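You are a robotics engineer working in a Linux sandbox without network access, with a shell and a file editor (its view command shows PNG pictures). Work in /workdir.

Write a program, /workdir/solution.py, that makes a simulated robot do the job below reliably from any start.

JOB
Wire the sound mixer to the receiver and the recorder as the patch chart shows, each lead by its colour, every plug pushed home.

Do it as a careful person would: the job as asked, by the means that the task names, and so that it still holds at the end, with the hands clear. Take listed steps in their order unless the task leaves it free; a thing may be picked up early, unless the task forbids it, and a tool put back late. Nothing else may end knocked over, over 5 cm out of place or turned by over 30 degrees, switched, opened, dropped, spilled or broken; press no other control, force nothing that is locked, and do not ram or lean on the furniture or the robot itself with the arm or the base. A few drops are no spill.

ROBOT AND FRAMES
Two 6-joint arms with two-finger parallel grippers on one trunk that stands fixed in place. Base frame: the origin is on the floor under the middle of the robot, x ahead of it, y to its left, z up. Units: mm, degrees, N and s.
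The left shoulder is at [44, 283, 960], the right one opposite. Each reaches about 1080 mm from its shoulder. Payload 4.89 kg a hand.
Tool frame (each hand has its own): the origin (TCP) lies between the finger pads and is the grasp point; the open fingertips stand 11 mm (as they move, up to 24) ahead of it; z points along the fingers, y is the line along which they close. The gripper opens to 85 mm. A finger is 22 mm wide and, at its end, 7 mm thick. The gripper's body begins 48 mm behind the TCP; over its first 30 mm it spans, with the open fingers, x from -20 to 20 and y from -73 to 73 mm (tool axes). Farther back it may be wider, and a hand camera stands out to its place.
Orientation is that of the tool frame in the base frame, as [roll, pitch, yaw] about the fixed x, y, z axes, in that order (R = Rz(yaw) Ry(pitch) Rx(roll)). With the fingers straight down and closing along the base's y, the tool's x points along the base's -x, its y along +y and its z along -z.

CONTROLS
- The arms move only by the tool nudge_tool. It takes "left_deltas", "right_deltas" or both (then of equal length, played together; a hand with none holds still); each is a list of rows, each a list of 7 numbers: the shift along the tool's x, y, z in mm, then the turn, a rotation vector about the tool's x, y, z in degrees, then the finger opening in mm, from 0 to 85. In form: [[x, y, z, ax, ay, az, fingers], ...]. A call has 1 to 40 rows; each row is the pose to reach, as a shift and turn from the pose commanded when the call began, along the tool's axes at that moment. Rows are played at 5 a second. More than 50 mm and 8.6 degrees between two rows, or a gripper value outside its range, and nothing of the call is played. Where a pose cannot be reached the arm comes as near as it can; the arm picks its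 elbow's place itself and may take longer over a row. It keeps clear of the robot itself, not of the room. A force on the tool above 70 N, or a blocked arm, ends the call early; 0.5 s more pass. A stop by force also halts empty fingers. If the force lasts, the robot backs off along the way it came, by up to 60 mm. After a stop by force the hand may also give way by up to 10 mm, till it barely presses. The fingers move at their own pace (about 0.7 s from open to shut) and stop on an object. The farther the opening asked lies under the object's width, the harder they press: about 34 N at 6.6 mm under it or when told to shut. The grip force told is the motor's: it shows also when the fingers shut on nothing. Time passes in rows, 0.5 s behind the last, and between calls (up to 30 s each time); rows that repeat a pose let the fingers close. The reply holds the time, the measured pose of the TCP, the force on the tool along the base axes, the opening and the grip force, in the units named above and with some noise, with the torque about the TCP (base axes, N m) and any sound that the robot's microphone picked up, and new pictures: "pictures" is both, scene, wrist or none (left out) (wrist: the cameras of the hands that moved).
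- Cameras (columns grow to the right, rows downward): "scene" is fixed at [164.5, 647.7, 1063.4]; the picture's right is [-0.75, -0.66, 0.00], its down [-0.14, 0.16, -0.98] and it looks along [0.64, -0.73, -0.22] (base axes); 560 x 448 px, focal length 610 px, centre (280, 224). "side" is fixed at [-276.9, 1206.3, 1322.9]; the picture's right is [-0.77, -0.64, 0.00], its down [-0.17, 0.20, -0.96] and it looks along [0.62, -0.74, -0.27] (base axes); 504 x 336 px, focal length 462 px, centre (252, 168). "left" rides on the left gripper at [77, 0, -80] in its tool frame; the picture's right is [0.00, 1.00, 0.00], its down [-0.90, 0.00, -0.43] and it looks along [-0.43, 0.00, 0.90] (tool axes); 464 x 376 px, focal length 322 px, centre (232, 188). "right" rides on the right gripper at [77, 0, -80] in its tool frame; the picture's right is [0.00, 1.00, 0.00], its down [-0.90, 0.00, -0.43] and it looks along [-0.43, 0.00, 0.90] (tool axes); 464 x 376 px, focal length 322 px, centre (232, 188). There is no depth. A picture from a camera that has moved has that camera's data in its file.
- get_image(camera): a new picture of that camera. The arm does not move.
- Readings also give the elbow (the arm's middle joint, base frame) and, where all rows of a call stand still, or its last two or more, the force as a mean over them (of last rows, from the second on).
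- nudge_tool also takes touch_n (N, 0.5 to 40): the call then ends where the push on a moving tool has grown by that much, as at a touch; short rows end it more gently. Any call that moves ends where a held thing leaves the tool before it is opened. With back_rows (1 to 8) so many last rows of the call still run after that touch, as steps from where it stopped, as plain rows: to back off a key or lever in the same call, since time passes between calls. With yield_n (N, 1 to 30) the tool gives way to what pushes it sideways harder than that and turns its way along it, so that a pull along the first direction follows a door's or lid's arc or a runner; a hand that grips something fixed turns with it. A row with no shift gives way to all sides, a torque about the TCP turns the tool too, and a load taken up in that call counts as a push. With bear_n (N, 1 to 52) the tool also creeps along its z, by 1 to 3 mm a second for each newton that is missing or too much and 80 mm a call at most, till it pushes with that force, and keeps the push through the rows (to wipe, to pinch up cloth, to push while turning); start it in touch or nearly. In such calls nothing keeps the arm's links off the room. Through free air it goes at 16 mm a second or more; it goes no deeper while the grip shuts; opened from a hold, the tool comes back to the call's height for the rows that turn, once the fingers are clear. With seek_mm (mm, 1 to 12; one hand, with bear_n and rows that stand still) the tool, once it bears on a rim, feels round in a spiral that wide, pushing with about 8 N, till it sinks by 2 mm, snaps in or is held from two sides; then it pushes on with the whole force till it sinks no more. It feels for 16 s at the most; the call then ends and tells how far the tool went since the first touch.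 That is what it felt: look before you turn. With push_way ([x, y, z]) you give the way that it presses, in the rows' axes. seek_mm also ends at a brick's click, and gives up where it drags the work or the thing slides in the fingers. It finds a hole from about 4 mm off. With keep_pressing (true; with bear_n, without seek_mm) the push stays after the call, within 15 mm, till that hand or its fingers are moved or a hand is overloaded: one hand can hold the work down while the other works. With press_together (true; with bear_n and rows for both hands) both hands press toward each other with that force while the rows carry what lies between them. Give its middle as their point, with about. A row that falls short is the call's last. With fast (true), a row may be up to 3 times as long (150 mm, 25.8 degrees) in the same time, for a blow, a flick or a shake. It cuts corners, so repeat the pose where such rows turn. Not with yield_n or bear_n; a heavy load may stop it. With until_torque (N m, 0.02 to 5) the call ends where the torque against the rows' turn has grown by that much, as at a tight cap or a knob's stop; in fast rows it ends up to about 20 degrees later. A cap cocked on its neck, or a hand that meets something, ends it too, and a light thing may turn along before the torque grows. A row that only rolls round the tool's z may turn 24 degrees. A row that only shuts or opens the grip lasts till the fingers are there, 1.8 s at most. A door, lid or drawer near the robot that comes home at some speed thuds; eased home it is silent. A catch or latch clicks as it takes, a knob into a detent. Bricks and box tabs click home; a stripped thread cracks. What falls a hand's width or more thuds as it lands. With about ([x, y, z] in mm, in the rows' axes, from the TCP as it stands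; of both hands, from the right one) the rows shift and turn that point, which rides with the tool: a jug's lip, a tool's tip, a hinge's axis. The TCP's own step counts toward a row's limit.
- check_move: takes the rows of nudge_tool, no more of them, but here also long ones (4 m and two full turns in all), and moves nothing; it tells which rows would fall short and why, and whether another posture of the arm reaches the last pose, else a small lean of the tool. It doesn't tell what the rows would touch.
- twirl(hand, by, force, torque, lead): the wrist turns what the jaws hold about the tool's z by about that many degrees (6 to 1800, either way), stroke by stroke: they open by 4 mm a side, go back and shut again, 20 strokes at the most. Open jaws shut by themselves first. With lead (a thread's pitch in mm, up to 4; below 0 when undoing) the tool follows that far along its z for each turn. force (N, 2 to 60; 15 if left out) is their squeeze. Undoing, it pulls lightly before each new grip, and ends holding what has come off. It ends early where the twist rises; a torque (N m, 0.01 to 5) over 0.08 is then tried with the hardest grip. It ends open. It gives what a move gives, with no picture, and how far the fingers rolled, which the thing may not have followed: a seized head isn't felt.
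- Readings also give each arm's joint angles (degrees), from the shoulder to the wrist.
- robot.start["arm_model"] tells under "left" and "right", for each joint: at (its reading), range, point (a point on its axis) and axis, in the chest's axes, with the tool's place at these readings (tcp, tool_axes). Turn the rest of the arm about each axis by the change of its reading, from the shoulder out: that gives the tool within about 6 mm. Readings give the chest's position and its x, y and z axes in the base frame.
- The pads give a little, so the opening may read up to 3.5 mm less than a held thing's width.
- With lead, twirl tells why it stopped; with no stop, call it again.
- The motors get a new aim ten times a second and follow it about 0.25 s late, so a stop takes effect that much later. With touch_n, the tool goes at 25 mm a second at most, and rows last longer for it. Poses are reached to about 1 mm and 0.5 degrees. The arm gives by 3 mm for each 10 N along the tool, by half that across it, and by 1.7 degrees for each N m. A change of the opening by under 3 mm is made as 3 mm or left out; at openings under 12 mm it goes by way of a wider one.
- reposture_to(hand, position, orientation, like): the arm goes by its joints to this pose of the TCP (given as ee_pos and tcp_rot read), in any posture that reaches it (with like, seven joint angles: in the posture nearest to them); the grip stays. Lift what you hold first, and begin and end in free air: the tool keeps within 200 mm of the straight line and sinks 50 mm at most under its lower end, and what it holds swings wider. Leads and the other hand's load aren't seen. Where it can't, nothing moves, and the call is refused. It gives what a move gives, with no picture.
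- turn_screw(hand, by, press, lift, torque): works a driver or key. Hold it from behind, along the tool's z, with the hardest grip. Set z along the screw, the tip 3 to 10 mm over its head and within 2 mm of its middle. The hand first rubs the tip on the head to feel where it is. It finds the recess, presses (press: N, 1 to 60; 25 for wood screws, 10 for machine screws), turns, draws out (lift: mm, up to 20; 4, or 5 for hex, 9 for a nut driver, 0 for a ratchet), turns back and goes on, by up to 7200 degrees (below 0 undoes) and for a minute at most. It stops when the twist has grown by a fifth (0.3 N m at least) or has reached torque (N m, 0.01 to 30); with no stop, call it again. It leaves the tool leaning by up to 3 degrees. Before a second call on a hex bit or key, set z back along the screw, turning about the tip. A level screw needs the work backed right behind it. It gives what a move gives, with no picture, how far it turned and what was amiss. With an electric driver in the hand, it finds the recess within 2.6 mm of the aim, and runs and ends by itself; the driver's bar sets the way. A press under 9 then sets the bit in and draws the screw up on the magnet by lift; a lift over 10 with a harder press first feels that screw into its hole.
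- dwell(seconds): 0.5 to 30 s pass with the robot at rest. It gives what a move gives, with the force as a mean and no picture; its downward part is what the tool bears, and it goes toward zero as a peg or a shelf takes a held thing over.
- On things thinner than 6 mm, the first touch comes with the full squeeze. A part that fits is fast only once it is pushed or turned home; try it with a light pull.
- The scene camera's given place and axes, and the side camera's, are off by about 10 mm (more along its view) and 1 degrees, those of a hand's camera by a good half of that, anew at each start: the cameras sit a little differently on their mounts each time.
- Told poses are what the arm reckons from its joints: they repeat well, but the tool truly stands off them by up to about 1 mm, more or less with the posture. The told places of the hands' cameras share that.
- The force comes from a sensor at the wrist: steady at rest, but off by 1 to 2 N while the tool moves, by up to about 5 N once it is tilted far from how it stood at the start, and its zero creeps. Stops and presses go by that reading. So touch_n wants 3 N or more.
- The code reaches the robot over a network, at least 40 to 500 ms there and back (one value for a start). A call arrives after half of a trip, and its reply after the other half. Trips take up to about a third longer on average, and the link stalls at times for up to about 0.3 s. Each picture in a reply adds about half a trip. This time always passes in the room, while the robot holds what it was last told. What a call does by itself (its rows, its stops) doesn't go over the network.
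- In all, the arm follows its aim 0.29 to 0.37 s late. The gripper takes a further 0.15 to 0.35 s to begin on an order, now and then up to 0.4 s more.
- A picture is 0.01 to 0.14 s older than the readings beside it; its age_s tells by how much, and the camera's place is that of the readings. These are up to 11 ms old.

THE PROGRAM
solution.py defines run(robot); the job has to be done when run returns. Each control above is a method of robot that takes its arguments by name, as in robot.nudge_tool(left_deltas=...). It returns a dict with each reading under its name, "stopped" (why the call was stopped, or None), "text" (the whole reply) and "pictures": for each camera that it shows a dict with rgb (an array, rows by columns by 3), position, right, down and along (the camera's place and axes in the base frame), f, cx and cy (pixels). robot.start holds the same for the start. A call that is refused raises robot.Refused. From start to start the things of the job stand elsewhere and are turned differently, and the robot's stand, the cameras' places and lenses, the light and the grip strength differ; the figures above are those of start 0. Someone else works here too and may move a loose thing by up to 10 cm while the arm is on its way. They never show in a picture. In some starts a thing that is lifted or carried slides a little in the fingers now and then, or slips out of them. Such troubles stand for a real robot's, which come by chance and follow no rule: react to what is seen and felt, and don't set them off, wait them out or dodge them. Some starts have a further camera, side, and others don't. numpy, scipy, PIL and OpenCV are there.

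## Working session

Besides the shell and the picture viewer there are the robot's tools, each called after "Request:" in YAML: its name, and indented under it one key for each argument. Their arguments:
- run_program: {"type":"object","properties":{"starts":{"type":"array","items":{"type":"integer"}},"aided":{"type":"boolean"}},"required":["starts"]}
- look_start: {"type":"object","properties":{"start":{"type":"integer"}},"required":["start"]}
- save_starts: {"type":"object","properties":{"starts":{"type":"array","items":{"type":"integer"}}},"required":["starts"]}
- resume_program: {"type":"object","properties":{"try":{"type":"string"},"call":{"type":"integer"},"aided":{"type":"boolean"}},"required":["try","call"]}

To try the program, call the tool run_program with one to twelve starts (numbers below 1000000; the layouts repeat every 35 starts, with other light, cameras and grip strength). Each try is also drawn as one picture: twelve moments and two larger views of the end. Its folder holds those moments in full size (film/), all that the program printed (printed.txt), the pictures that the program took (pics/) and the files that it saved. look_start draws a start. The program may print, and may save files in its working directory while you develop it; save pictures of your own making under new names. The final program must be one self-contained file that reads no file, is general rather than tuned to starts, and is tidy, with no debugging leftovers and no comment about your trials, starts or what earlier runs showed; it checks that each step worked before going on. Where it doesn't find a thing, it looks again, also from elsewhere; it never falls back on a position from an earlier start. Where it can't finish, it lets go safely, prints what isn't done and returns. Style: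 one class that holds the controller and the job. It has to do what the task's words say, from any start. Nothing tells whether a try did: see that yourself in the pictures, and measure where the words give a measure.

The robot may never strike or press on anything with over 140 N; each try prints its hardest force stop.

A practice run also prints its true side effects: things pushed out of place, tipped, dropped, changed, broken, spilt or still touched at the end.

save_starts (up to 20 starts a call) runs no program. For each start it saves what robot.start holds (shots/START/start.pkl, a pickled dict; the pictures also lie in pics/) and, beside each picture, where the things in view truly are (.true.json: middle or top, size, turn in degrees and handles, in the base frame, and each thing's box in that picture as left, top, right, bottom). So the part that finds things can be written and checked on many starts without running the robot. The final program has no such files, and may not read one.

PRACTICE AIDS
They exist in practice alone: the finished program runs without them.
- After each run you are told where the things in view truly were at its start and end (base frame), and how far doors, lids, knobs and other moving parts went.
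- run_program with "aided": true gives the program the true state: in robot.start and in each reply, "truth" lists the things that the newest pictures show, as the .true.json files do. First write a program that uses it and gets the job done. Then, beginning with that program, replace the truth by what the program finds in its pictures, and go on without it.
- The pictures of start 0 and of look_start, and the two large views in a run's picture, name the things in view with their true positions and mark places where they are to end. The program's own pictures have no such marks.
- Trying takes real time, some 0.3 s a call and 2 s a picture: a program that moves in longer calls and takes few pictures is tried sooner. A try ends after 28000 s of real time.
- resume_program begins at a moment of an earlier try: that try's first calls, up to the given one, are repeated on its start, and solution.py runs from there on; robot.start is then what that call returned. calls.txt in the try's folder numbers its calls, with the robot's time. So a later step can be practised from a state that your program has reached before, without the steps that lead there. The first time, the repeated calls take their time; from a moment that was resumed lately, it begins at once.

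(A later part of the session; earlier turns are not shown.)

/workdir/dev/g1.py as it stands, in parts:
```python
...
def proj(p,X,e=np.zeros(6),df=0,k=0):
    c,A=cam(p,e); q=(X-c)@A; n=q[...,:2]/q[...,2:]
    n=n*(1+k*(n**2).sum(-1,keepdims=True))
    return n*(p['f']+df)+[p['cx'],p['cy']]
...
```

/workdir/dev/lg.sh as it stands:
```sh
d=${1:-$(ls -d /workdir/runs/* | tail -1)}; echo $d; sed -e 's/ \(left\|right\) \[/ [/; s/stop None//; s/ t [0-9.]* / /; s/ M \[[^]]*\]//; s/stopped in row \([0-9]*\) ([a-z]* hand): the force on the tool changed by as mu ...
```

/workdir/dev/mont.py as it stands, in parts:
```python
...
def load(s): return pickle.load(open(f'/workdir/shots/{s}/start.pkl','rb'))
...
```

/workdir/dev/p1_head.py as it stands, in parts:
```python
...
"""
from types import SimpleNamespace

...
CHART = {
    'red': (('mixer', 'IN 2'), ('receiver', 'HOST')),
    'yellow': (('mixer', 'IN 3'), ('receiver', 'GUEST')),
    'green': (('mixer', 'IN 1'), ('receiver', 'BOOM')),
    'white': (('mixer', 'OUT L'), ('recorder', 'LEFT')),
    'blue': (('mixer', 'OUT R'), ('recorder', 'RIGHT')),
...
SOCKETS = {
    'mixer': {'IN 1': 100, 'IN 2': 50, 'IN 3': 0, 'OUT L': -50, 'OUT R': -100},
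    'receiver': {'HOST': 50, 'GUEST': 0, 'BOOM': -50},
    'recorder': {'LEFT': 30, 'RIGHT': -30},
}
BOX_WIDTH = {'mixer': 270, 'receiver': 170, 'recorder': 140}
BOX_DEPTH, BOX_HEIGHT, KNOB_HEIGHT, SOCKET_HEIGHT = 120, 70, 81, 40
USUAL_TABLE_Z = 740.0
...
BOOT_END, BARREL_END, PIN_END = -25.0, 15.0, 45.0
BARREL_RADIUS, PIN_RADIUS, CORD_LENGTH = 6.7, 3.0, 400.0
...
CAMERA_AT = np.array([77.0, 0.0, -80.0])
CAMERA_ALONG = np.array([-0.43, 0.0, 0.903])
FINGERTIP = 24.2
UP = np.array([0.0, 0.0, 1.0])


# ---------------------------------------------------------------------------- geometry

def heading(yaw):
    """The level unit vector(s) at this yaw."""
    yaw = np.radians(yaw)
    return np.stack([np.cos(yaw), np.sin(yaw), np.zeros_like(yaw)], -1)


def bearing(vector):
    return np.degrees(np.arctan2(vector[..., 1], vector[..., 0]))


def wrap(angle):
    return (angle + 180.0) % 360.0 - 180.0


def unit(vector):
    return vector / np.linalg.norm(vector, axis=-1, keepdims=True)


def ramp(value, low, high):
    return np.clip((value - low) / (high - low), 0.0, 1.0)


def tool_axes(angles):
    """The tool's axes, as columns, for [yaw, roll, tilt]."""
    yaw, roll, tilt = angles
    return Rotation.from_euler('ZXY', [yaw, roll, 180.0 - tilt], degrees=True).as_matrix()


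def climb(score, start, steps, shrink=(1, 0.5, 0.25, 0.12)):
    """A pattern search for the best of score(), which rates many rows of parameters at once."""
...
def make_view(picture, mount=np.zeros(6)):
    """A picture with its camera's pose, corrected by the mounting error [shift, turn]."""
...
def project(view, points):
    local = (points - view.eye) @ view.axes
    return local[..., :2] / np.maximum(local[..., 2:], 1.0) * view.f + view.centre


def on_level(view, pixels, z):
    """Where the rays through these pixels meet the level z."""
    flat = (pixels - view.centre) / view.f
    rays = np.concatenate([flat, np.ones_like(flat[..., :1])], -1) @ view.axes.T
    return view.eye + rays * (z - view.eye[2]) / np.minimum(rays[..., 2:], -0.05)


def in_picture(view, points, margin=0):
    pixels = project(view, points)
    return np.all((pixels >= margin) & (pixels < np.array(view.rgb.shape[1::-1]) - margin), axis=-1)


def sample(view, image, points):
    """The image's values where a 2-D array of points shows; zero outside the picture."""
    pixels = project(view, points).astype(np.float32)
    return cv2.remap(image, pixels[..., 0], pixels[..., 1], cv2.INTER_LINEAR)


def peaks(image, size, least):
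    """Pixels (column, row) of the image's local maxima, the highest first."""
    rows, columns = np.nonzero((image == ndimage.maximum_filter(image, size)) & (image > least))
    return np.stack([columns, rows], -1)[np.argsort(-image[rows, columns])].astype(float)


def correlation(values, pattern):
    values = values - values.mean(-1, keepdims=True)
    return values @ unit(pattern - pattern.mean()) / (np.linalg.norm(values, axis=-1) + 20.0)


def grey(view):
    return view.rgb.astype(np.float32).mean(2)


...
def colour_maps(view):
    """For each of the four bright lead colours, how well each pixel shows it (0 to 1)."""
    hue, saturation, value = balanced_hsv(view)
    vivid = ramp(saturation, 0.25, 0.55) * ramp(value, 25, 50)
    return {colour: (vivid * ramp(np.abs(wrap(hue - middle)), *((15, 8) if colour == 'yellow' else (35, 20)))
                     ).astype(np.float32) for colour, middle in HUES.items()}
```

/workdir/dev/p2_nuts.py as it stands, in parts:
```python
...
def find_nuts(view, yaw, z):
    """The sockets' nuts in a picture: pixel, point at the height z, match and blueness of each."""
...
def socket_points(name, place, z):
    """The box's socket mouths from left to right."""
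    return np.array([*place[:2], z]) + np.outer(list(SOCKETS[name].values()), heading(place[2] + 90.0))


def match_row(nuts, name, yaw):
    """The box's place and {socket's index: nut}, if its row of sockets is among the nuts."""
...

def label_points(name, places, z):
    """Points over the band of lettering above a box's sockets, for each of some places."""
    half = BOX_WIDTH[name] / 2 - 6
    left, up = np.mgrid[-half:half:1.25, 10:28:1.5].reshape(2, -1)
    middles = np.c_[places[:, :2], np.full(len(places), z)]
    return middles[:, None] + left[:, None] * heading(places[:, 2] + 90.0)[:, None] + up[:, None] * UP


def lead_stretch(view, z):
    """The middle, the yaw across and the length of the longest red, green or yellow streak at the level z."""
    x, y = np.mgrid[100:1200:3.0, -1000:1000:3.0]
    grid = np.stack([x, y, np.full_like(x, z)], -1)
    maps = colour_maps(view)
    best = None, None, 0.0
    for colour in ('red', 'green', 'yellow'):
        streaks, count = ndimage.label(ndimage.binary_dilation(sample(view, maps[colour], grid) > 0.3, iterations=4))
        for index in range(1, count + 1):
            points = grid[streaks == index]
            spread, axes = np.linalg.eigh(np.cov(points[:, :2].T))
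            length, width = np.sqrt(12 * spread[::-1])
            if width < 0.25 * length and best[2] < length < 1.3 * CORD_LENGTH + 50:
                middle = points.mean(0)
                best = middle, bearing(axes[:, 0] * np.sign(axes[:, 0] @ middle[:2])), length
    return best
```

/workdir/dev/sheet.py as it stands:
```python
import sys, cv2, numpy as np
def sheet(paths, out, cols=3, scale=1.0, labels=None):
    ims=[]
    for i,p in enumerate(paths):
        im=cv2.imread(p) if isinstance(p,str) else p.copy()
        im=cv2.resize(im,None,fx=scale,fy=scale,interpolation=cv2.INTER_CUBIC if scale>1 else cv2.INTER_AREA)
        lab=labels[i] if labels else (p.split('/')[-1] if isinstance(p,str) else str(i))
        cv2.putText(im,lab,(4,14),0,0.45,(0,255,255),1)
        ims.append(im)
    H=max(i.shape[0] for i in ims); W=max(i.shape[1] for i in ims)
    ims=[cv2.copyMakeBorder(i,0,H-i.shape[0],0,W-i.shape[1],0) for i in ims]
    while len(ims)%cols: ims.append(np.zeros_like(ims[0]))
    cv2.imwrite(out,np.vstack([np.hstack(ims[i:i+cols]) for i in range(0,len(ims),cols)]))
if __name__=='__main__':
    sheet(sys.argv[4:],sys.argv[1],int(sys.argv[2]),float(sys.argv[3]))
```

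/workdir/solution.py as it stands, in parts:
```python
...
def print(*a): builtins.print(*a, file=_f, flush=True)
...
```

Request:
run_program:
  starts: [0]
  aided: true

```text
start 0: the program ran to its end; ended at 114 s after 65 calls; force stops 3, the hardest at 102 N; side effects: none; picture: runs/006_start0/film.png
truly, at the start (base frame, mm): red jack lead middle [691.0, 92.0, 743.0]; red jack plug middle [680.0, 324.0, 747.0], turned 3.0 degrees; red jack plug middle [701.0, -141.0, 747.0], turned 3.0 degrees; yellow jack lead middle [635.0, -19.0, 743.0]; yellow jack plug middle [633.0, 214.0, 747.0], turned 1.0 degrees; yellow jack plug middle [637.0, -252.0, 747.0], turned 1.0 degrees; green jack lead middle [766.0, 60.0, 743.0]; green jack plug middle [756.0, 293.0, 747.0], turned 3.0 degrees; green jack plug middle [775.0, -173.0, 747.0], turned 3.0 degrees; white jack lead middle [679.0, -111.0, 743.0]; white jack plug middle [670.0, 122.0, 747.0], turned 3.0 degrees; white jack plug middle [688.0, -344.0, 747.0], turned 3.0 degrees; blue jack lead middle [736.0, -76.0, 743.0]; blue jack plug middle [741.0, 157.0, 747.0], turned -1.0 degrees; blue jack plug middle [732.0, -309.0, 747.0], turned -1.0 degrees
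truly, at the end (base frame, mm): red jack lead middle [710.0, 165.0, 753.0]; red jack plug middle [670.0, 366.0, 747.0], turned 31.0 degrees; red jack plug middle [793.0, 64.0, 780.0], turned 153.0 degrees; yellow jack lead middle [635.0, -19.0, 743.0]; yellow jack plug middle [633.0, 214.0, 747.0], turned 1.0 degrees; yellow jack plug middle [637.0, -252.0, 747.0], turned 1.0 degrees; green jack lead middle [766.0, 60.0, 743.0]; green jack plug middle [756.0, 293.0, 747.0], turned 3.0 degrees; green jack plug middle [775.0, -173.0, 747.0], turned 3.0 degrees; white jack lead middle [679.0, -111.0, 743.0]; white jack plug middle [670.0, 122.0, 747.0], turned 1.0 degrees; white jack plug middle [688.0, -344.0, 747.0], turned 3.0 degrees; blue jack lead middle [736.0, -76.0, 743.0]; blue jack plug middle [741.0, 157.0, 747.0], turned -1.0 degrees; blue jack plug middle [732.0, -309.0, 747.0], turned -1.0 degrees; microphone receiver middle [871.0, 260.0, 780.0], turned -90.0 degrees
```

```bash
cd /workdir; sh dev/lg.sh | grep -v "^[0-9]*  \[\|above\|pre\|away" | sed 's/\[\[\[.*//'
```

```text
/workdir/runs/006_start0
5 side [760.3, -270.4, 773.9] [179.8, 0, 90] F [-1.2, 0, 1] w 22.3 0.1 stop TOUCH 6
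   gap 49.700000000000045 [ 0. -0. -1.]
10 side [759.4, -269.9, 788.7] [-170.3, -0.2, 90] F [-7.9, -0.6, 3.1] w 21.6 0.2 stop TOUCH 2
   gap 56.86342089148104 [-0.3 -0.  -1. ]
     | stops so far: 1, the hardest at 93 N
15 side [762.1, -270.1, 802.4] [-160.3, -0.2, 90.2] F [-10.1, -0.7, 5.9] w 20.5 0.1 stop TOUCH 1
     | stops so far: 1, the hardest at 93 N
   gap 58.127361934124906 [-0.4 -0.  -0.9]
     | stops so far: 1, the hardest at 93 N
== pick [ 774.4 -162.   747. ] -87 0 -20 bite 2.3 [ 781.9 -161.6  767.6]
     | stops so far: 1, the hardest at 93 N
     | stops so far: 1, the hardest at 93 N
     | stops so far: 2, the hardest at 102 N
20 down [784, -158.9, 804.8] [-164.3, 0.4, 92.7] F [-3.3, 0.4, 2] w 18.4 0.0 stop stopped in row 16 (right hand): the force on the tool passed its limit at 76 N (the readings are from after the stop); the commanded pose 
     | stops so far: 3, the hardest at 102 N
21 close [784.3, -159, 804.6] [-163.7, 0, 92.8] F [-0.7, 0.2, -0.4] w 0.0 27.4 
     | stops so far: 3, the hardest at 102 N
22 lift [793.1, -158.4, 827.7] [-163.7, 0, 92.7] F [-0.8, 0.1, -0.5] w 0.0 27.3 
     | stops so far: 3, the hardest at 102 N
23 lift [798.1, -157.6, 872] [-163.7, 0, 92.7] F [-0.4, 0.4, -0.6] w 0.0 27.7 
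     | stops so far: 3, the hardest at 102 N
24 carry [696, 108.9, 872.8] [-179.5, 0.1, -177] F [0, -0.2, -0.2] w 0.0 27.5 
     | stops so far: 3, the hardest at 102 N
25 front [731.2, 110.1, 837.5] [179.7, -0.1, -177] F [-0.6, -0.3, 0.2] w 0.0 26.9 
     | stops so far: 3, the hardest at 102 N
26 front [738.1, 110.5, 838.1] [179.7, 0.1, -177] F [-0.8, -0.2, -0.2] w 0.0 27.6 
     | stops so far: 3, the hardest at 102 N
27 front [742, 111.1, 837.9] [-179.6, -0.1, -177] F [-0.7, -0.1, -0.2] w 0.0 27.6 
     | stops so far: 3, the hardest at 102 N
   truth [('green', [756, 293, 747], 90), ('green', [775, -173, 747], 90), ('sound mixer', [860, 17, 780], 0)] 
28 enter [757, 111.3, 838.6] [179.8, -0.1, -177.5] F [-0.2, -0.3, -0.2] w 0.0 27.5 
     | stops so far: 3, the hardest at 102 N
   depth 9.810902519284236
29 push [808, 113.8, 837.8] [179.8, 0.1, -176.9] F [-0.9, -0.1, -0.2] w 0.0 27.4 
     | stops so far: 3, the hardest at 102 N
   truth [('green', [756, 293, 747], 90), ('green', [775, -173, 747], 90), ('sound mixer', [860, 17, 780], 0)] 
   depth 60.87207208586952
30 open [807.9, 113.9, 837.8] [-179.8, 0.4, -176.9] F [-0.9, -0.1, 0] w 24.1 0.0 
     | stops so far: 3, the hardest at 102 N
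     | right hand out of reach, approached as far as the arm can: row 1 (row 1: joint 3 at its end (1 is at the shoulder); short by 30.0 mm and 0.0 degrees)
     | stops so far: 3, the hardest at 102 N
   truth [('green', [756, 293, 747], 90), ('green', [775, -173, 747], 90), ('sound mixer', [860, 17, 780], 0)] 
     | stops so far: 3, the hardest at 102 N
== pick [ 700.4 -130.   747. ] -87 0 0 bite 2.5 [ 700.4 -130.   768.7]
     | stops so far: 3, the hardest at 102 N
     | stops so far: 3, the hardest at 102 N
     | stops so far: 3, the hardest at 102 N
36 down [700.9, -129.7, 769.3] [180, -0.2, 93] F [-0.6, -0.6, 0.3] w 20.9 0.0 
     | stops so far: 3, the hardest at 102 N
37 close [700.8, -129.8, 769.2] [180, -0.2, 93] F [-0.5, -0.8, 0.7] w 13.7 33.4 
     | stops so far: 3, the hardest at 102 N
38 lift [700.8, -129.9, 794.3] [-179.9, -0.1, 92.9] F [-0.1, 0, -0.6] w 13.7 33.4 
     | stops so far: 3, the hardest at 102 N
39 lift [700.7, -129.7, 839.2] [-179.9, 0, 93] F [0.1, -0.3, -0.7] w 13.7 33.1 
     | stops so far: 3, the hardest at 102 N
40 carry [704.5, 60.4, 837.1] [179.9, 0.2, -177.9] F [0.2, -0.5, -0.1] w 14.0 34.4 
     | stops so far: 3, the hardest at 102 N
41 front [738.3, 61, 801.2] [-179.8, -0.1, -177.8] F [0.1, -0.6, 0.3] w 14.0 33.7 
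     | stops so far: 3, the hardest at 102 N
42 front [745.4, 61.8, 802.9] [-179.8, -0.1, -178.3] F [-0.4, 0.1, 0] w 13.7 33.8 
     | stops so far: 3, the hardest at 102 N
43 front [749.5, 62, 802.5] [179.6, -0.1, -177.8] F [-0.2, -0.6, 0.3] w 13.7 33.8 
     | stops so far: 3, the hardest at 102 N
   truth [('red', [668, 356, 747], 90), ('red', [761, 62, 780], 90), ('sound mixer', [860, 17, 780], 0)] 
44 enter [762.8, 63, 802.3] [179.9, 0, -178.1] F [-6.4, 1.4, 2.4] w 13.7 33.9 
     | stops so far: 3, the hardest at 102 N
   depth 8.07782073973069
45 push [783.2, 63.4, 803] [-180, -0.6, -177.8] F [1.2, 2.9, 1.2] w 13.3 33.6 stop TOUCH 15
     | heard: snap
     | stops so far: 3, the hardest at 102 N
   truth [('red', [670, 366, 747], 90), ('red', [793, 64, 780], 91), ('sound mixer', [860, 17, 780], 0)] 
   depth 28.479353409601337
46 open [783, 62.3, 801.9] [-180, 0.2, -178.3] F [0.2, -0.1, 0] w 24.1 0.1 
     | stops so far: 3, the hardest at 102 N
     | stops so far: 3, the hardest at 102 N
   truth [('red', [670, 366, 747], 90), ('red', [793, 64, 780], 91), ('sound mixer', [860, 17, 780], 0)] 
     | stops so far: 3, the hardest at 102 N
     | stops so far: 3, the hardest at 102 N
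== pick [680.6 313.  747. ] 93 25 0 bite 1.8 [681.1 303.6 767.3]
     | stops so far: 3, the hardest at 102 N
     | stops so far: 3, the hardest at 102 N
     | stops so far: 3, the hardest at 102 N
53 down [681.1, 304, 767.5] [-179.7, 25.1, -86.8] F [0.3, 0.9, -0.3] w 22.0 0.0 
     | stops so far: 3, the hardest at 102 N
54 close [681.1, 303.9, 767.5] [-179.7, 25.1, -86.8] F [0.3, 0.8, -0.5] w 0.0 27.5 
     | stops so far: 3, the hardest at 102 N
55 lift [681.6, 293.7, 790] [-179.7, 25.1, -86.7] F [0.3, 1.1, -0.9] w 0.0 27.9 
     | stops so far: 3, the hardest at 102 N
56 lift [681.8, 286.2, 833.8] [-179.7, 25.1, -86.8] F [0.4, 1.5, -1.5] w 0.0 26.9 
     | stops so far: 3, the hardest at 102 N
57 carry [705.9, 310.5, 835.3] [179.9, 25.2, 179.7] F [-0.8, -0.8, -0.9] w 0.0 27.4 
     | stops so far: 3, the hardest at 102 N
58 front [740.1, 309.7, 800.5] [-179.7, 24.7, 179.9] F [-1, -0.2, -0.7] w 0.0 27.5 
     | stops so far: 3, the hardest at 102 N
59 front [745.5, 310.6, 800.4] [179.9, 25.1, -179.7] F [-1.3, -0.1, -1.1] w 0.0 27.2 
     | stops so far: 3, the hardest at 102 N
60 front [751.7, 309.7, 801] [179.9, 25.1, 179.8] F [-0.9, -0.4, -0.8] w 0.0 27.7 
     | stops so far: 3, the hardest at 102 N
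   truth [('red', [670, 366, 747], 90), ('red', [793, 64, 780], 91), ('microphone receiver', [870, 260, 780], 0)] 
61 enter [765.2, 310.4, 800.2] [-180, 25, -179.7] F [-0.8, -0.3, -0.3] w 0.0 27.3 
     | stops so far: 3, the hardest at 102 N
   depth 9.29417445065917
62 push [790.3, 309.7, 800.5] [179.9, 24.6, 179.8] F [-3.2, -0.4, -0.6] w 0.0 23.8 stop TOUCH 18
     | stops so far: 3, the hardest at 102 N
   truth [('red', [670, 366, 747], 90), ('red', [793, 64, 780], 91), ('microphone receiver', [871, 260, 780], 0)] 
   depth 34.39417445065908
63 open [790.5, 310.5, 800.6] [-179.7, 24.8, 179.9] F [-3.9, 1.2, -0.8] w 23.8 0.0 
     | stops so far: 3, the hardest at 102 N
     | stops so far: 3, the hardest at 102 N
   truth [('red', [670, 366, 747], 90), ('red', [793, 64, 780], 91), ('microphone receiver', [871, 260, 780], 0)] 
     | stops so far: 3, the hardest at 102 N
```

```bash
cd /workdir/runs/006_start0; ls pics | grep png | tr '\n' ' '; python3 ../../dev/sheet.py /workdir/dev/o.png 3 1.0 $(ls pics/*_scene.png | tail -2) film/11* $(ls pics/*_right.png | tail -6)
```

```text
000_left.png 000_right.png 000_scene.png 000_side.png 022_right.png 026_right.png 028_right.png 029_right.png 033_right.png 036_right.png 039_right.png 040_right.png 040_scene.png 042_right.png 046_right.png 048_right.png 050_right.png 054_right.png 056_right.png 059_right.png 060_right.png 060_scene.png 064_left.png 067_left.png 070_left.png 071_left.png 075_left.png 078_left.png 081_left.png 082_left.png 082_scene.png 
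```

View /workdir/dev/o.png

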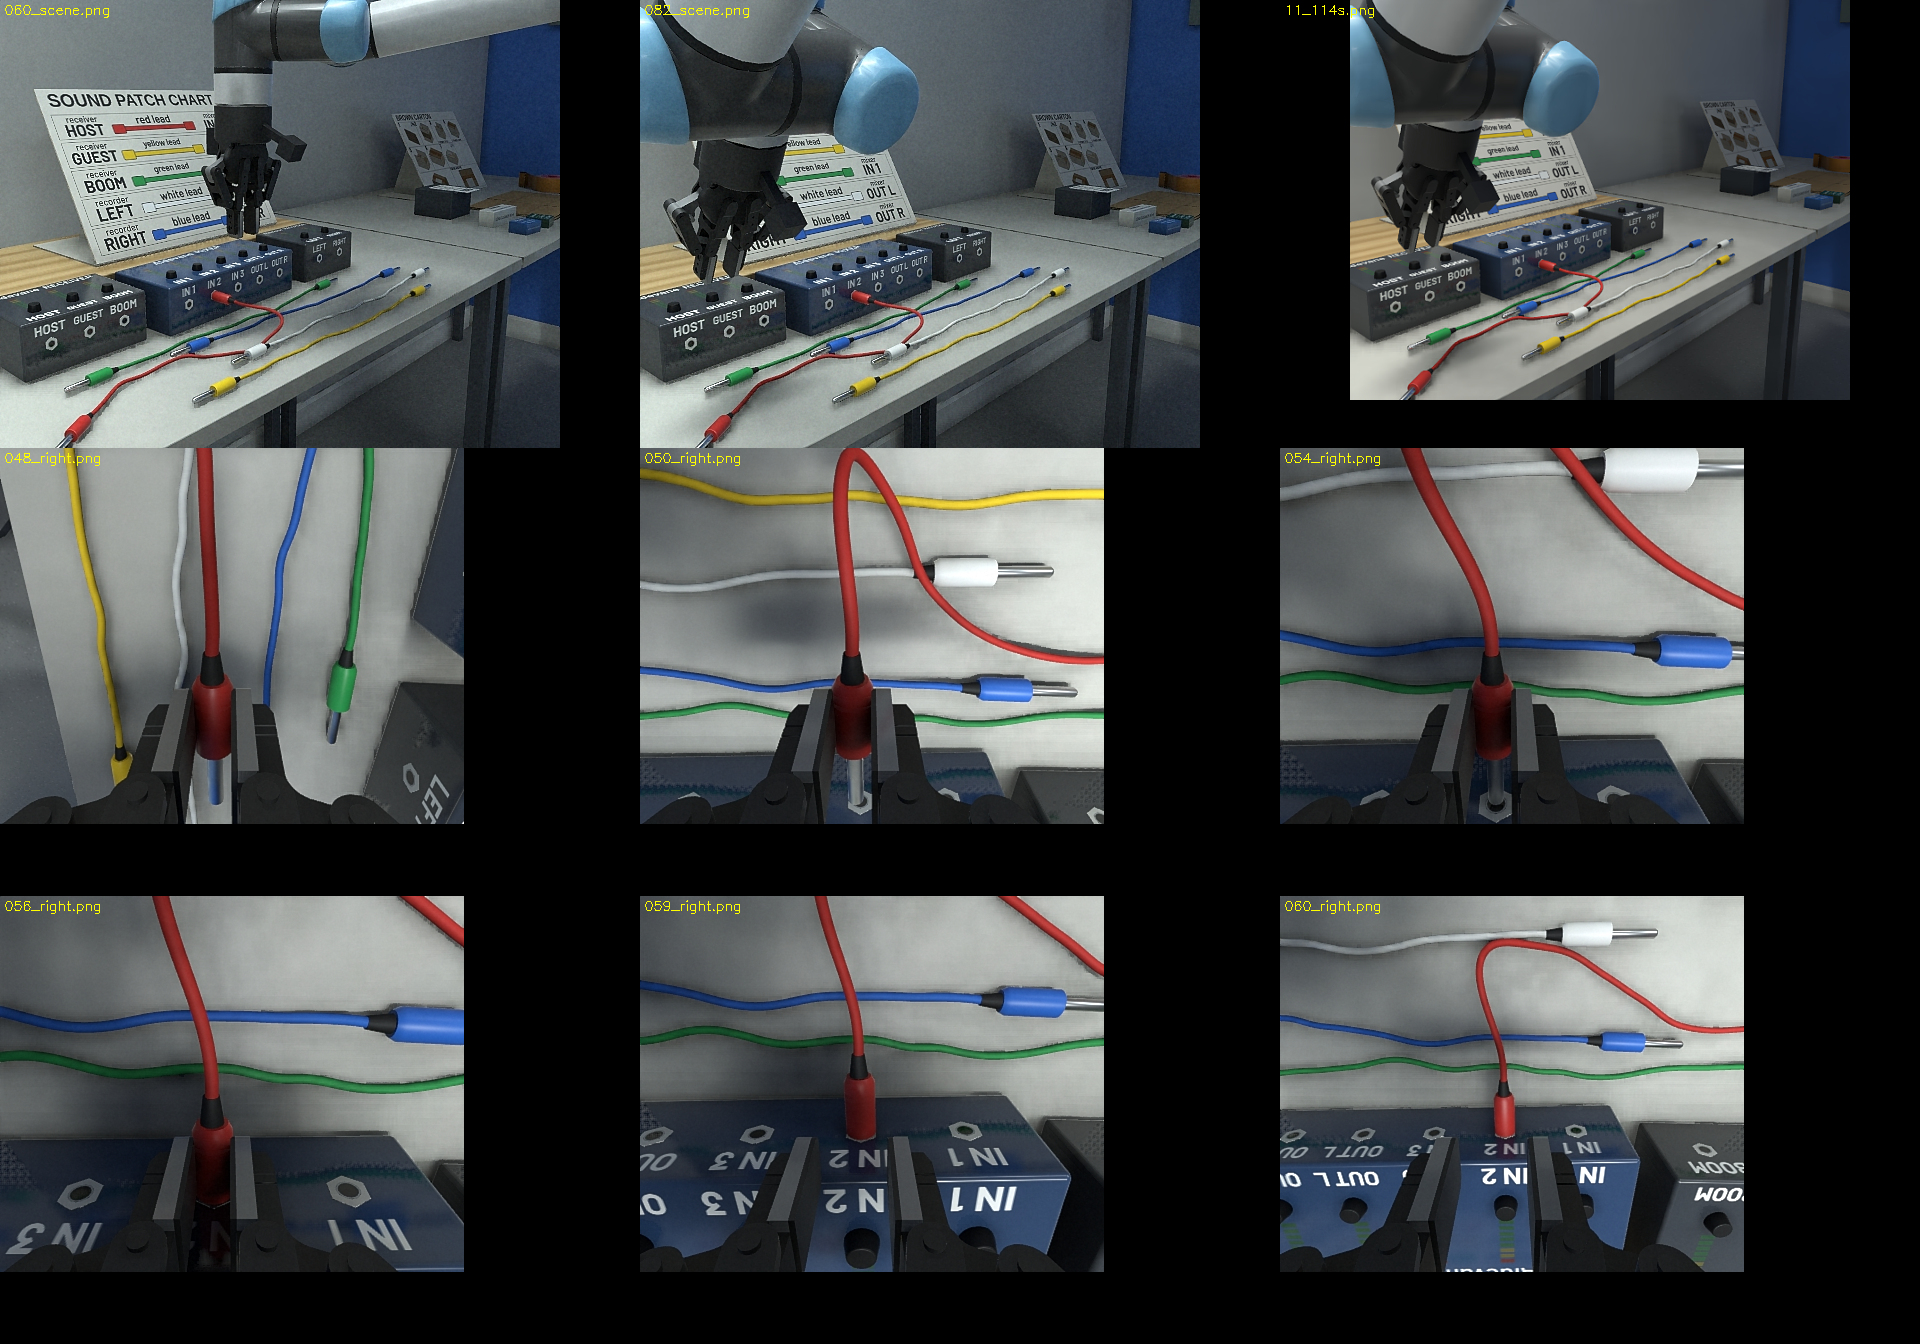

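```bash
cd /workdir; python3 - <<'E'
s=open('dev/p2_nuts.py').read()
s=s.replace("best[2] < length < 1.3 * CORD_LENGTH + 50","best[2] < length < 1.8 * CORD_LENGTH")
a=s.index("def label_points"); b=s.index("def lead_stretch")
s=s[:a]+'''def ink(view):
    """The picture's thin bright strokes: lettering, without the shading behind it."""
    return cv2.morphologyEx(grey(view), cv2.MORPH_TOPHAT, np.ones((9, 9), np.uint8))


def label_band(name, places, z, extra=0):
    """For each place, a grid (up, left) of points over the lettering above the box's sockets."""
    half = BOX_WIDTH[name] // 2 - 10 + extra
    up, left = np.mgrid[11:28:1.5, -half:half + 1:1.0]
    middles = np.c_[places[:, :2], np.full(len(places), z)]
    return middles[:, None, None] + left[..., None] * heading(places[:, 2] + 90.0)[:, None, None] + up[..., None] * UP


def locate_box(view, name, label, near, z, reach):
    """The place within reach of near at which the box's lettering fits the picture best, and the match."""
    image = ink(view)

    def match(places):
        return correlation(sample(view, image, label_band(name, places, z).reshape(len(places), -1, 3)), label.ravel())

    start, best = near, -1.0
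    for turn in np.arange(-(reach // 20), reach // 20 + 1) * 4.0:
        for depth in np.arange(-reach, reach + 1, 4.0):
            place = near + [*(depth * heading(near[2] + turn))[:2], turn]
            band = sample(view, image, label_band(name, place[None], z, reach)[0])
            scores = cv2.matchTemplate(band + np.float32(0.01) * (np.arange(band.shape[1]) % 2).astype(np.float32), label, cv2.TM_CCOEFF_NORMED)[0]
            if scores.max() > best:
                start, best = place + [*((scores.argmax() - reach) * heading(place[2] + 90.0))[:2], 0], scores.max()
    return climb(match, start, (1.5, 1.5, 1.2))


'''+s[b:]
open('dev/p2_nuts.py','w').write(s)
E
cat > dev/p3_plugs.py <<'E'


# ---------------------------------------------------------------------------- plugs

def plug_pattern():
    """Named sets of points on and round a plug's outline: [along, across, bulge].

    Seen aslant, a round end bulges along the axis; the third number tells how far and which way.
    The points alternate between the plug's two sides.
    """
    def strip(along, across, bulge=0.0):
        return [(s, side * t, bulge) for s in along for t in across for side in (-1, 1)]

    barrel, pin = np.arange(-10.0, 13.0, 3.0), np.arange(24.0, 42.0, 2.5)
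    return {name: np.array(points) for name, points in {
        'barrel': strip(barrel, (2.0,)) + strip((-12.0,), (1.0, 3.0)),
        'barrel_rim': strip(barrel, (5.5,)),
        'beside_barrel': strip(barrel, (8.0,)),
        'barrel_front': strip((13.8,), (1.0, 2.0, 3.0, 4.0), 6.0),
        'past_barrel': strip((16.2,), (1.0, 2.0, 3.0, 4.0), 6.0),
        'boot': strip((-23.8, -22.5, -21.0), (0.5, 1.5)) + strip((-19.0, -17.0), (1.0, 2.5), -2.0),
        'beside_boot': strip((-24.0, -22.0, -20.0), (5.0,), -3.0),
        'past_boot': strip((-26.3, -28.0), (0.4, 1.0), -2.0),
        'behind': strip((-32.0, -36.0, -40.0), (4.5,)),
        'pin_rim': strip(pin, (2.2,)),
        'beside_pin': strip(pin, (4.5,)),
        'tip': strip((43.7,), (0.4, 1.2), 1.0),
        'past_tip': strip((46.5,), (0.4, 1.2), 1.0),
    }.items()}


PLUG_PARTS = plug_pattern()
PLUG_POINTS = np.vstack(list(PLUG_PARTS.values()))
PLUG_SPLITS = np.cumsum([len(points) for points in PLUG_PARTS.values()])[:-1]


def plug_layers(view, scale):
    """The maps that plugs and cords are told by, for a picture with that many pixels to the mm."""
    def disc(radius):
        return cv2.getStructuringElement(cv2.MORPH_ELLIPSE, (2 * int(np.clip(radius * scale, 2, 30)) + 1,) * 2)

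    layers = colour_maps(view)
    value = cv2.GaussianBlur(view.rgb.max(2).astype(np.float32), (0, 0), 0.6) + 4.0
    around = cv2.morphologyEx(value, cv2.MORPH_CLOSE, disc(9))
    coloured = np.max(list(layers.values()), axis=0)
    pale = (1 - coloured) * ramp(value / np.percentile(value, 80), 0.3, 0.5)
    layers.update(white=ramp(value / around, 0.5, 0.85) * pale, coloured=coloured, light=np.log(value),
                  black=ramp(value / around, 0.6, 0.25) * (1 - coloured),
                  white_cord=ramp(value / cv2.morphologyEx(value, cv2.MORPH_OPEN, disc(4)), 1.04, 1.14) * pale,
                  chroma=np.log(np.ptp(cv2.GaussianBlur(view.rgb, (0, 0), 0.6), axis=2) + 10.0))
    return {name: layer.astype(np.float32) for name, layer in layers.items()}


def plug_cues(view, layers, colour, middles, ways):
    """How well each part of plugs with these middles and axes shows in the picture (about 0 to 1)."""
    rays = unit(middles - view.eye)
    across = unit(np.cross(ways, rays))
    slant = np.abs(np.sum(ways * rays, -1))
    slant = np.minimum(slant / np.sqrt(1 - slant ** 2), 1.5)
    along = PLUG_POINTS[:, 0] + PLUG_POINTS[:, 2] * slant[:, None]
    points = middles[:, None] + along[..., None] * ways[:, None] + PLUG_POINTS[:, 1, None] * across[:, None]
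    seen = {name: dict(zip(PLUG_PARTS, np.split(sample(view, layers[name], points), PLUG_SPLITS, axis=1)))
            for name in (colour, 'light', 'chroma', 'coloured')}

    def step(layer, high, low, full):
        return np.tanh((seen[layer][high] - seen[layer][low]) / full)

    def both_sides(values):
        return np.sqrt(np.maximum(values.reshape(len(values), -1, 2).mean(1), 0.03).prod(1))

    def over_boot(part):
        return np.tanh((seen['light'][part] - seen['light']['boot'].mean(1, keepdims=True)) / 0.9)

    rim = step('light', 'beside_pin', 'pin_rim', 0.3)
    cues = SimpleNamespace(
        barrel=seen[colour]['barrel'].mean(1),
        boot=both_sides(over_boot('beside_boot')),
        tail=over_boot('past_boot').mean(1),
        pin=np.maximum(both_sides(rim), both_sides(-rim)) * (1 - seen['coloured']['pin_rim'].mean(1)) ** 0.5,
        tip=np.abs(step('light', 'past_tip', 'tip', 0.3).mean(1)))
    if colour == 'white':
        cues.sides = both_sides(np.abs(step('light', 'barrel_rim', 'beside_barrel', 0.12)))
        cues.front = step('light', 'barrel_front', 'past_barrel', 0.25).mean(1)
        cues.barrel = cues.barrel * (1 - seen['coloured']['past_boot'].mean(1))
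    else:
        cues.sides = both_sides(step('chroma', 'barrel_rim', 'beside_barrel', 0.7))
        cues.front = step('chroma', 'barrel_front', 'past_barrel', 0.7).mean(1)
    return cues


def lying_match(view, layers, colour, middles, ways):
    """How well whole plugs with these middles and axes fit the picture (about 0 to 1)."""
    cues = plug_cues(view, layers, colour, middles, ways)
    boot = np.maximum(0.6 * cues.boot + 0.4 * cues.tail, 0.0)
    pin = 0.75 * cues.pin + 0.25 * cues.tip
    outline = np.maximum(0.65 * cues.sides + 0.35 * cues.front, 0.0)
    if colour == 'white':
        return cues.barrel * (boot * pin) ** 0.4 * outline ** 0.2
    return (0.5 + 0.5 * cues.barrel) * (0.55 * outline + 0.25 * boot + 0.2 * pin)


def find_plugs(view, z, colours, where):
    """Plugs of these colours with their axes level at z, among the points that where() allows."""
    scale = view.f / np.linalg.norm(on_level(view, view.centre, z) - view.eye)
    layers = plug_layers(view, scale)
    turns = np.arange(0.0, 360.0, 10.0)
    found = []
    for colour in colours:
        def match(places):
            return lying_match(view, layers, colour, places[:, :3], heading(places[:, 3]))

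        if colour == 'white':
            marks, offset = cv2.GaussianBlur(layers['black'], (0, 0), 2 * scale), 20.0
        else:
            strength = layers[colour] * np.exp(layers['chroma'])
            marks, offset = cv2.GaussianBlur(strength, (0, 0), 5 * scale) / 60.0, 0.0
        seeds = on_level(view, peaks(marks, 2 * int(5 * scale) + 1, 0.3), z)
        for seed in seeds[where(seeds)][:40]:
            places = np.vstack([np.c_[seed + (offset + slide) * heading(turns), turns] for slide in (-5, 0, 5)])
            scores = match(places)
            for start in places[np.argsort(-scores)[:2]] if scores.max() > 0.2 else []:
                place, quality = climb(match, start, (1.6, 1.6, 0, 4))
                ends = place[:3] + np.outer([BOOT_END, PIN_END], heading(place[3]))
                if quality > 0.35 and in_picture(view, ends).all():
                    found.append(SimpleNamespace(colour=colour, place=place, quality=quality, boot=ends[0]))
    plugs = []
    for plug in sorted(found, key=lambda plug: (plug.colour == 'white', -plug.quality)):
        if all(np.linalg.norm(plug.boot - other.boot) > 9 and np.linalg.norm(plug.place[:2] - other.place[:2])
               > (18 if plug.colour == other.colour else 9) for other in plugs):
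            plugs.append(plug)
    return sorted(plugs, key=lambda plug: -plug.quality), layers


def clutter(view, layers, place, along, near, far):
    """For each spot along a plug's axis, how much cord or plug lies near to far from the axis, under a finger."""
    things = np.max([layers['coloured'], layers['white_cord']], axis=0)
    way, side = heading(place[3]), heading(place[3] + 90.0)
    s, t = np.mgrid[-13:13.1:1.0, near:far + 0.1:1.0].reshape(2, -1)
    patch = np.vstack([s[:, None] * way + t[:, None] * side, s[:, None] * way - t[:, None] * side])
    middles = place[:3] + np.outer(along, way) - 2 * UP
    return sample(view, things, middles[:, None] + patch).sum(1)
E
cat > dev/p4_ctl.py <<'E'


# ---------------------------------------------------------------------------- the robot

def hand_spheres(opening):
    """Spheres [x, y, z, radius] in the tool frame that stand for the fingers, the hand and its camera."""
    gap = opening / 2
    finger = [(8, gap + 3.5, 21, 3.5), (8, gap + 4.5, 11, 4.5), (7, gap + 6, 1, 6), (7, gap + 8, -12, 7),
              (7, gap + 25.5, -27, 7), (7, gap * 0.75 + 33.5, -37, 7), (7, gap * 0.5 + 41.5, -48, 7),
              (7, 58, -68, 8), (13, gap + 8, -27, 7), (13, 13, -55, 7)]
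    spheres = [(sx * x, sy * y, z, r) for x, y, z, r in finger for sx in (-1, 1) for sy in (-1, 1)]
    spheres += [(0, 0, -100, 40), (0, 0, -160, 45), (0, 0, -242, 70), (-48, 0, -108, 26), (83, 0, -92, 24)]
    return np.array(spheres, float)


class GiveUp(Exception):
    """The job cannot be carried further."""


class Patcher:
    """Finds the boxes and the plugs with the hand cameras and puts in one plug after another."""

    GRIP_OPENING = 22.0
    TRAVEL_HEIGHT = 125.0

    def __init__(self, robot):
        self.robot = robot
        self.state = dict(robot.start)
        self.opening = {hand: min(85.0, robot.start[hand + '_grip_width']) for hand in HANDS}
        self.arms = {hand: self.arm_geometry(robot.start['arm_model'][hand]) for hand in HANDS}
        self.parked = dict.fromkeys(HANDS, False)
        self.mount = {hand: np.zeros(6) for hand in HANDS}
        self.table = dict.fromkeys(HANDS, USUAL_TABLE_Z)
        self.calibrated = set()
        self.bench_yaw = 0.0
        self.boxes = {}
        self.labels = {}
        self.colour_of = {socket: colour for colour, sockets in CHART.items() for socket in sockets}
        self.filled = set()
        self.loose = {}
        self.failures = dict.fromkeys(self.colour_of, 0)

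    def note(self, *words):
        pass

    # ------------------------------------------------------------------------ reach and room

    def arm_geometry(self, model):
        """The few lengths that decide what an arm reaches."""
        points = np.array(model['point']) + self.state['chest position']
        across, tool = np.array(model['axis'][1]), np.array(model['tool_axes'][2])
        tcp = np.array(model['tcp']) + self.state['chest position']
        wrist = tcp - tool * ((tcp - points[5]) @ tool)
        links = np.diff(points[[1, 3, 4]], axis=0)
        return SimpleNamespace(
            base=points[0], aside=(wrist - points[0]) @ across, tool=np.linalg.norm(tcp - wrist),
            wrist=np.linalg.norm(wrist - points[5]),
            length=np.linalg.norm(links - np.outer(links @ across, across), axis=1).sum())

    def spare_reach(self, hand, pose):
        """By how many mm the arm could stretch farther at this pose; negative where it cannot take it."""
        arm, axes = self.arms[hand], tool_axes(pose[3:])
        out = pose[:3] - arm.tool * axes[:, 2] - arm.base
        radius = np.linalg.norm(out[:2])
        if radius < 330:
            return -1.0
        ahead = bearing(out) - np.degrees(np.arcsin(arm.aside / radius))
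        across = heading(ahead + 90.0)
        wrist_axis = unit(np.cross(axes[:, 2], across))
        if axes[:, 0] @ wrist_axis > np.cos(np.radians(20)):
            return -1.0
        return arm.length - 10 - np.linalg.norm(out - arm.aside * across - arm.wrist * wrist_axis)

    def in_box_frame(self, name, points):
        """Points as [depth behind the box's front, left of its middle, height over the table]."""
        place = self.boxes[name]
        frame = np.stack([heading(place[2]), heading(place[2] + 90.0), UP], -1)
        return (points - [*place[:2], self.table_z()]) @ frame

    def box_distance(self, points):
        """How far points are from the nearest box or knob."""
        distance = np.full(points.shape[:-1], np.inf)
        for name in self.boxes:
            local = self.in_box_frame(name, points)
            outside = np.abs(local - [BOX_DEPTH / 2, 0, 0]) - [BOX_DEPTH / 2, BOX_WIDTH[name] / 2, BOX_HEIGHT]
            distance = np.minimum(distance, np.linalg.norm(np.maximum(outside, 0), axis=-1))
            for left in SOCKETS[name].values():
                outside = np.stack([np.hypot(local[..., 0] - KNOB_DEPTH, local[..., 1] - left) - KNOB_RADIUS,
                                    local[..., 2] - KNOB_HEIGHT], -1)
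                distance = np.minimum(distance, np.linalg.norm(np.maximum(outside, 0), axis=-1))
        return distance

    def clearance(self, pose, opening, but=None):
        """The hand's least distance from the boxes, the plugs in them (but one), the chart and the table."""
        spheres = hand_spheres(opening)
        centres = pose[:3] + spheres[:, :3] @ tool_axes(pose[3:]).T
        distance = self.box_distance(centres)
        for name, label in self.filled - {but}:
            local = self.in_box_frame(name, centres) - [0, SOCKETS[name][label], SOCKET_HEIGHT]
            local[:, 0] -= np.clip(local[:, 0], -40, 0)
            distance = np.minimum(distance, np.linalg.norm(local, axis=1) - BARREL_RADIUS)
        if 'mixer' in self.boxes:
            distance = np.minimum(distance, BOX_DEPTH + 15 - self.in_box_frame('mixer', centres)[:, 0])
        distance[-5:] = np.minimum(distance[-5:], centres[-5:, 2] - self.table_z() - 15)
        return float(np.min(distance - spheres[:, 3]))

    def table_z(self, hand=None):
        """The table's height as this hand's arm reckons it."""
        if hand in self.calibrated:
            return self.table[hand]
        return float(np.mean([self.table[hand] for hand in self.calibrated or HANDS]))

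    def bench_point(self, ahead, left, height=0.0):
        """A point measured from the middle of the mixer's front, on the table."""
        return (np.array([*self.boxes['mixer'][:2], self.table_z() + height])
                + ahead * heading(self.bench_yaw) + left * heading(self.bench_yaw + 90.0))

    def mouth(self, socket, hand=None):
        """A socket's place: [x, y, z, yaw]."""
        name, label = socket
        place = self.boxes[name]
        point = np.array([*place[:2], self.table_z(hand) + SOCKET_HEIGHT]) + SOCKETS[name][label] * heading(place[2] + 90.0)
        return np.r_[point, place[2]]

    # ------------------------------------------------------------------------ moving

    def pose(self, hand):
        turn = Rotation.from_euler('xyz', self.state[hand + '_tcp_rot'], degrees=True)
        yaw, roll, pitch = turn.as_euler('ZXY', degrees=True)
        return np.r_[self.state[hand + '_ee_pos'], yaw, roll, wrap(180.0 - pitch)]

    def play(self, hand, rows, **options):
        reply = self.robot.nudge_tool(**{hand + '_deltas': [[float(v) for v in row] for row in rows]}, **options)
        self.state.update(reply)
        return reply

    def move(self, hand, goal, step=40.0, **options):
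        """Goes straight to a pose. True unless a touch or a force stopped the hand on its way."""
        self.parked[hand] = False
        while True:
            start = self.pose(hand)
            ahead = bearing(start[:3] - self.arms[hand].base)
            change = np.asarray(goal, float) - start
            change[3] = wrap(goal[3] - ahead) - wrap(start[3] - ahead)
            count = int(np.ceil(max(np.linalg.norm(change[:3]) / step, np.abs(change[3:]).sum() / 8.0, 1)))
            axes = tool_axes(start[3:])
            played = min(count, 40 if np.abs(change[3:]).sum() < 160 else 18)
            poses = start + np.outer(np.arange(1, played + 1) / count, change)
            rows = [[*((pose[:3] - start[:3]) @ axes),
                     *Rotation.from_matrix(axes.T @ tool_axes(pose[3:])).as_rotvec(degrees=True),
                     self.opening[hand]] for pose in poses]
            if self.play(hand, rows, **options)['stopped']:
                return False
            if played == count:
                return True
            if np.abs(self.pose(hand)[:3] - poses[-1, :3]).max() > 20:
                return False

    def shift(self, hand, by, **options):
        return self.move(hand, self.pose(hand) + np.r_[by, 0, 0, 0], **options)

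    def set_fingers(self, hand, opening):
        """Opens or shuts the fingers and tells how wide they stand."""
        self.opening[hand] = opening
        return self.play(hand, [[0, 0, 0, 0, 0, 0, opening]] * 3)[hand + '_grip_width']

    def travel(self, hand, goal):
        """Goes to a pose by a way above the boxes, with the other hand put aside. True if it got there."""
        for other in set(HANDS) - {hand}:
            self.park(other)
        return self.fly(hand, goal)

    def fly(self, hand, goal):
        level = self.table_z() + self.TRAVEL_HEIGHT
        start = self.pose(hand)
        if start[2] < level - 10:
            self.shift(hand, (level - start[2]) * UP)
        if goal[2] < level - 10:
            self.move(hand, np.r_[goal[:2], level, goal[3:]])
            self.move(hand, goal, touch_n=8)
        else:
            self.move(hand, goal)
        return np.linalg.norm(self.pose(hand)[:3] - goal[:3]) < 6

    def park(self, hand):
        if not self.parked[hand]:
            base = self.arms[hand].base
            outward = 20.0 * np.sign(base[1])
            self.fly(hand, np.r_[base[:2] + 450 * heading(outward)[:2], self.table_z() + 310, outward, 0, 0])
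            self.parked[hand] = True

    # ------------------------------------------------------------------------ looking

    def picture(self, hand):
        reply = self.play(hand, [[0, 0, 0, 0, 0, 0, self.opening[hand]]], pictures='wrist')
        return reply['pictures'][hand]

    def view(self, hand):
        return make_view(self.picture(hand), self.mount[hand])

    def viewpoint(self, target, distance, angles, hands=HANDS, aim=20.0):
        """A hand and a pose, as near to these angles as reach allows, with the target aim degrees off the fingers."""
        ray = np.array([-np.sin(np.radians(aim)), 0.0, np.cos(np.radians(aim))])
        best, least = None, np.inf
        for change in VIEW_CHANGES:
            effort = np.abs(change) @ [0.4, 1.0, 0.8]
            if effort >= least:
                break
            turned = np.add(angles, change)
            pose = np.r_[target - tool_axes(turned) @ (CAMERA_AT + distance * ray), turned]
            for hand in hands:
                spare = self.spare_reach(hand, pose)
                cost = effort + 10 * (1 - ramp(spare, 0, 250)) + 8 * (hand not in self.calibrated) + 3 * self.parked[hand]
                if (spare > 0 and cost < least and pose[2] > self.table_z() + 80 and turned[2] < 55
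                        and self.clearance(pose, self.opening[hand]) > 12):
                    best, least = (hand, pose), cost
        return best

    def look(self, target, distance, angles, hands=HANDS, aim=20.0):
        """The hand that looked at the target and its view; None for both where no hand can."""
        choice = self.viewpoint(target, distance, angles, hands, aim)
        if choice is None:
            return None, None
        hand, pose = choice
        self.calibrate(hand)
        self.travel(hand, pose)
        return hand, self.view(hand)

    def find_boxes(self):
        """Finds the three boxes by their rows of sockets, beginning from where the leads lie."""
        stretches = [lead_stretch(make_view(picture), USUAL_TABLE_Z + 3)
                     for picture in self.robot.start['pictures'].values()]
        guesses = [(middle + 110 * heading(yaw), yaw) for middle, yaw, length in
                   sorted(stretches, key=lambda stretch: -stretch[2]) if length > 150][:2]
        guesses += [(820 * heading(yaw), yaw) for yaw in (0.0, 35.0, -35.0)]
        for hand in HANDS:
            self.opening[hand] = self.GRIP_OPENING
        for point, yaw in guesses:
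            if self.search_box('mixer', point, yaw, (-70, 70, -210, 210)):
                break
        else:
            raise GiveUp('the mixer was not found')
        self.bench_yaw = self.boxes['mixer'][2]
        for name, side in (('receiver', 1), ('recorder', -1)):
            point = self.bench_point(0, side * (BOX_WIDTH['mixer'] / 2 + BOX_WIDTH[name] / 2 + 30))
            if not self.search_box(name, point, self.bench_yaw, side * np.array([0, 60, -60, 180, -490])):
                raise GiveUp(f'the {name} was not found')
        self.bench_yaw = float(np.median([place[2] for place in self.boxes.values()]))

    def search_box(self, name, point, yaw, offsets):
        """Looks along the row of boxes until this one's sockets show, and learns its lettering."""
        for distance in (330, 260):
            for offset in offsets:
                z = self.table_z() + SOCKET_HEIGHT
                target = np.r_[point[:2], z] + offset * heading(yaw + 90.0)
                choice = self.viewpoint(target, distance, (yaw, 0, 35))
                if choice is None:
                    continue
                self.travel(*choice)
                view = self.view(choice[0])
                match = match_row(find_nuts(view, yaw, z), name, yaw)
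                if match:
                    self.boxes[name] = match[0]
                    self.labels[name] = sample(view, ink(view), label_band(name, match[0][None], z)[0])
                    return True
        return False

    def calibrate(self, hand):
        """Finds how the hand's camera sits on its mount, and the table's height, from views of the sockets."""
        for _ in range(3):
            if hand in self.calibrated:
                return
            sightings = []
            side = np.sign(self.arms[hand].base[1])
            targets = [self.bench_point(0, side * left, SOCKET_HEIGHT) for left in (170, 0, -170)]
            target = min(targets, key=lambda point: np.linalg.norm(point - self.arms[hand].base))
            for distance, yaw, roll, tilt in ((340, 0, 0, 30), (250, 30, 0, 30), (220, 0, 20, 35), (220, 0, 0, 10),
                                              (220, 0, -20, 35), (250, -30, 0, 30), (280, 0, 0, 45)):
                choice = self.viewpoint(target, distance, (self.bench_yaw + yaw, roll, tilt), [hand])
                if choice and self.travel(*choice):
                    sightings += self.sight_sockets(self.picture(hand), hand)
            self.fit_mount(hand, sightings)
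        if hand not in self.calibrated:
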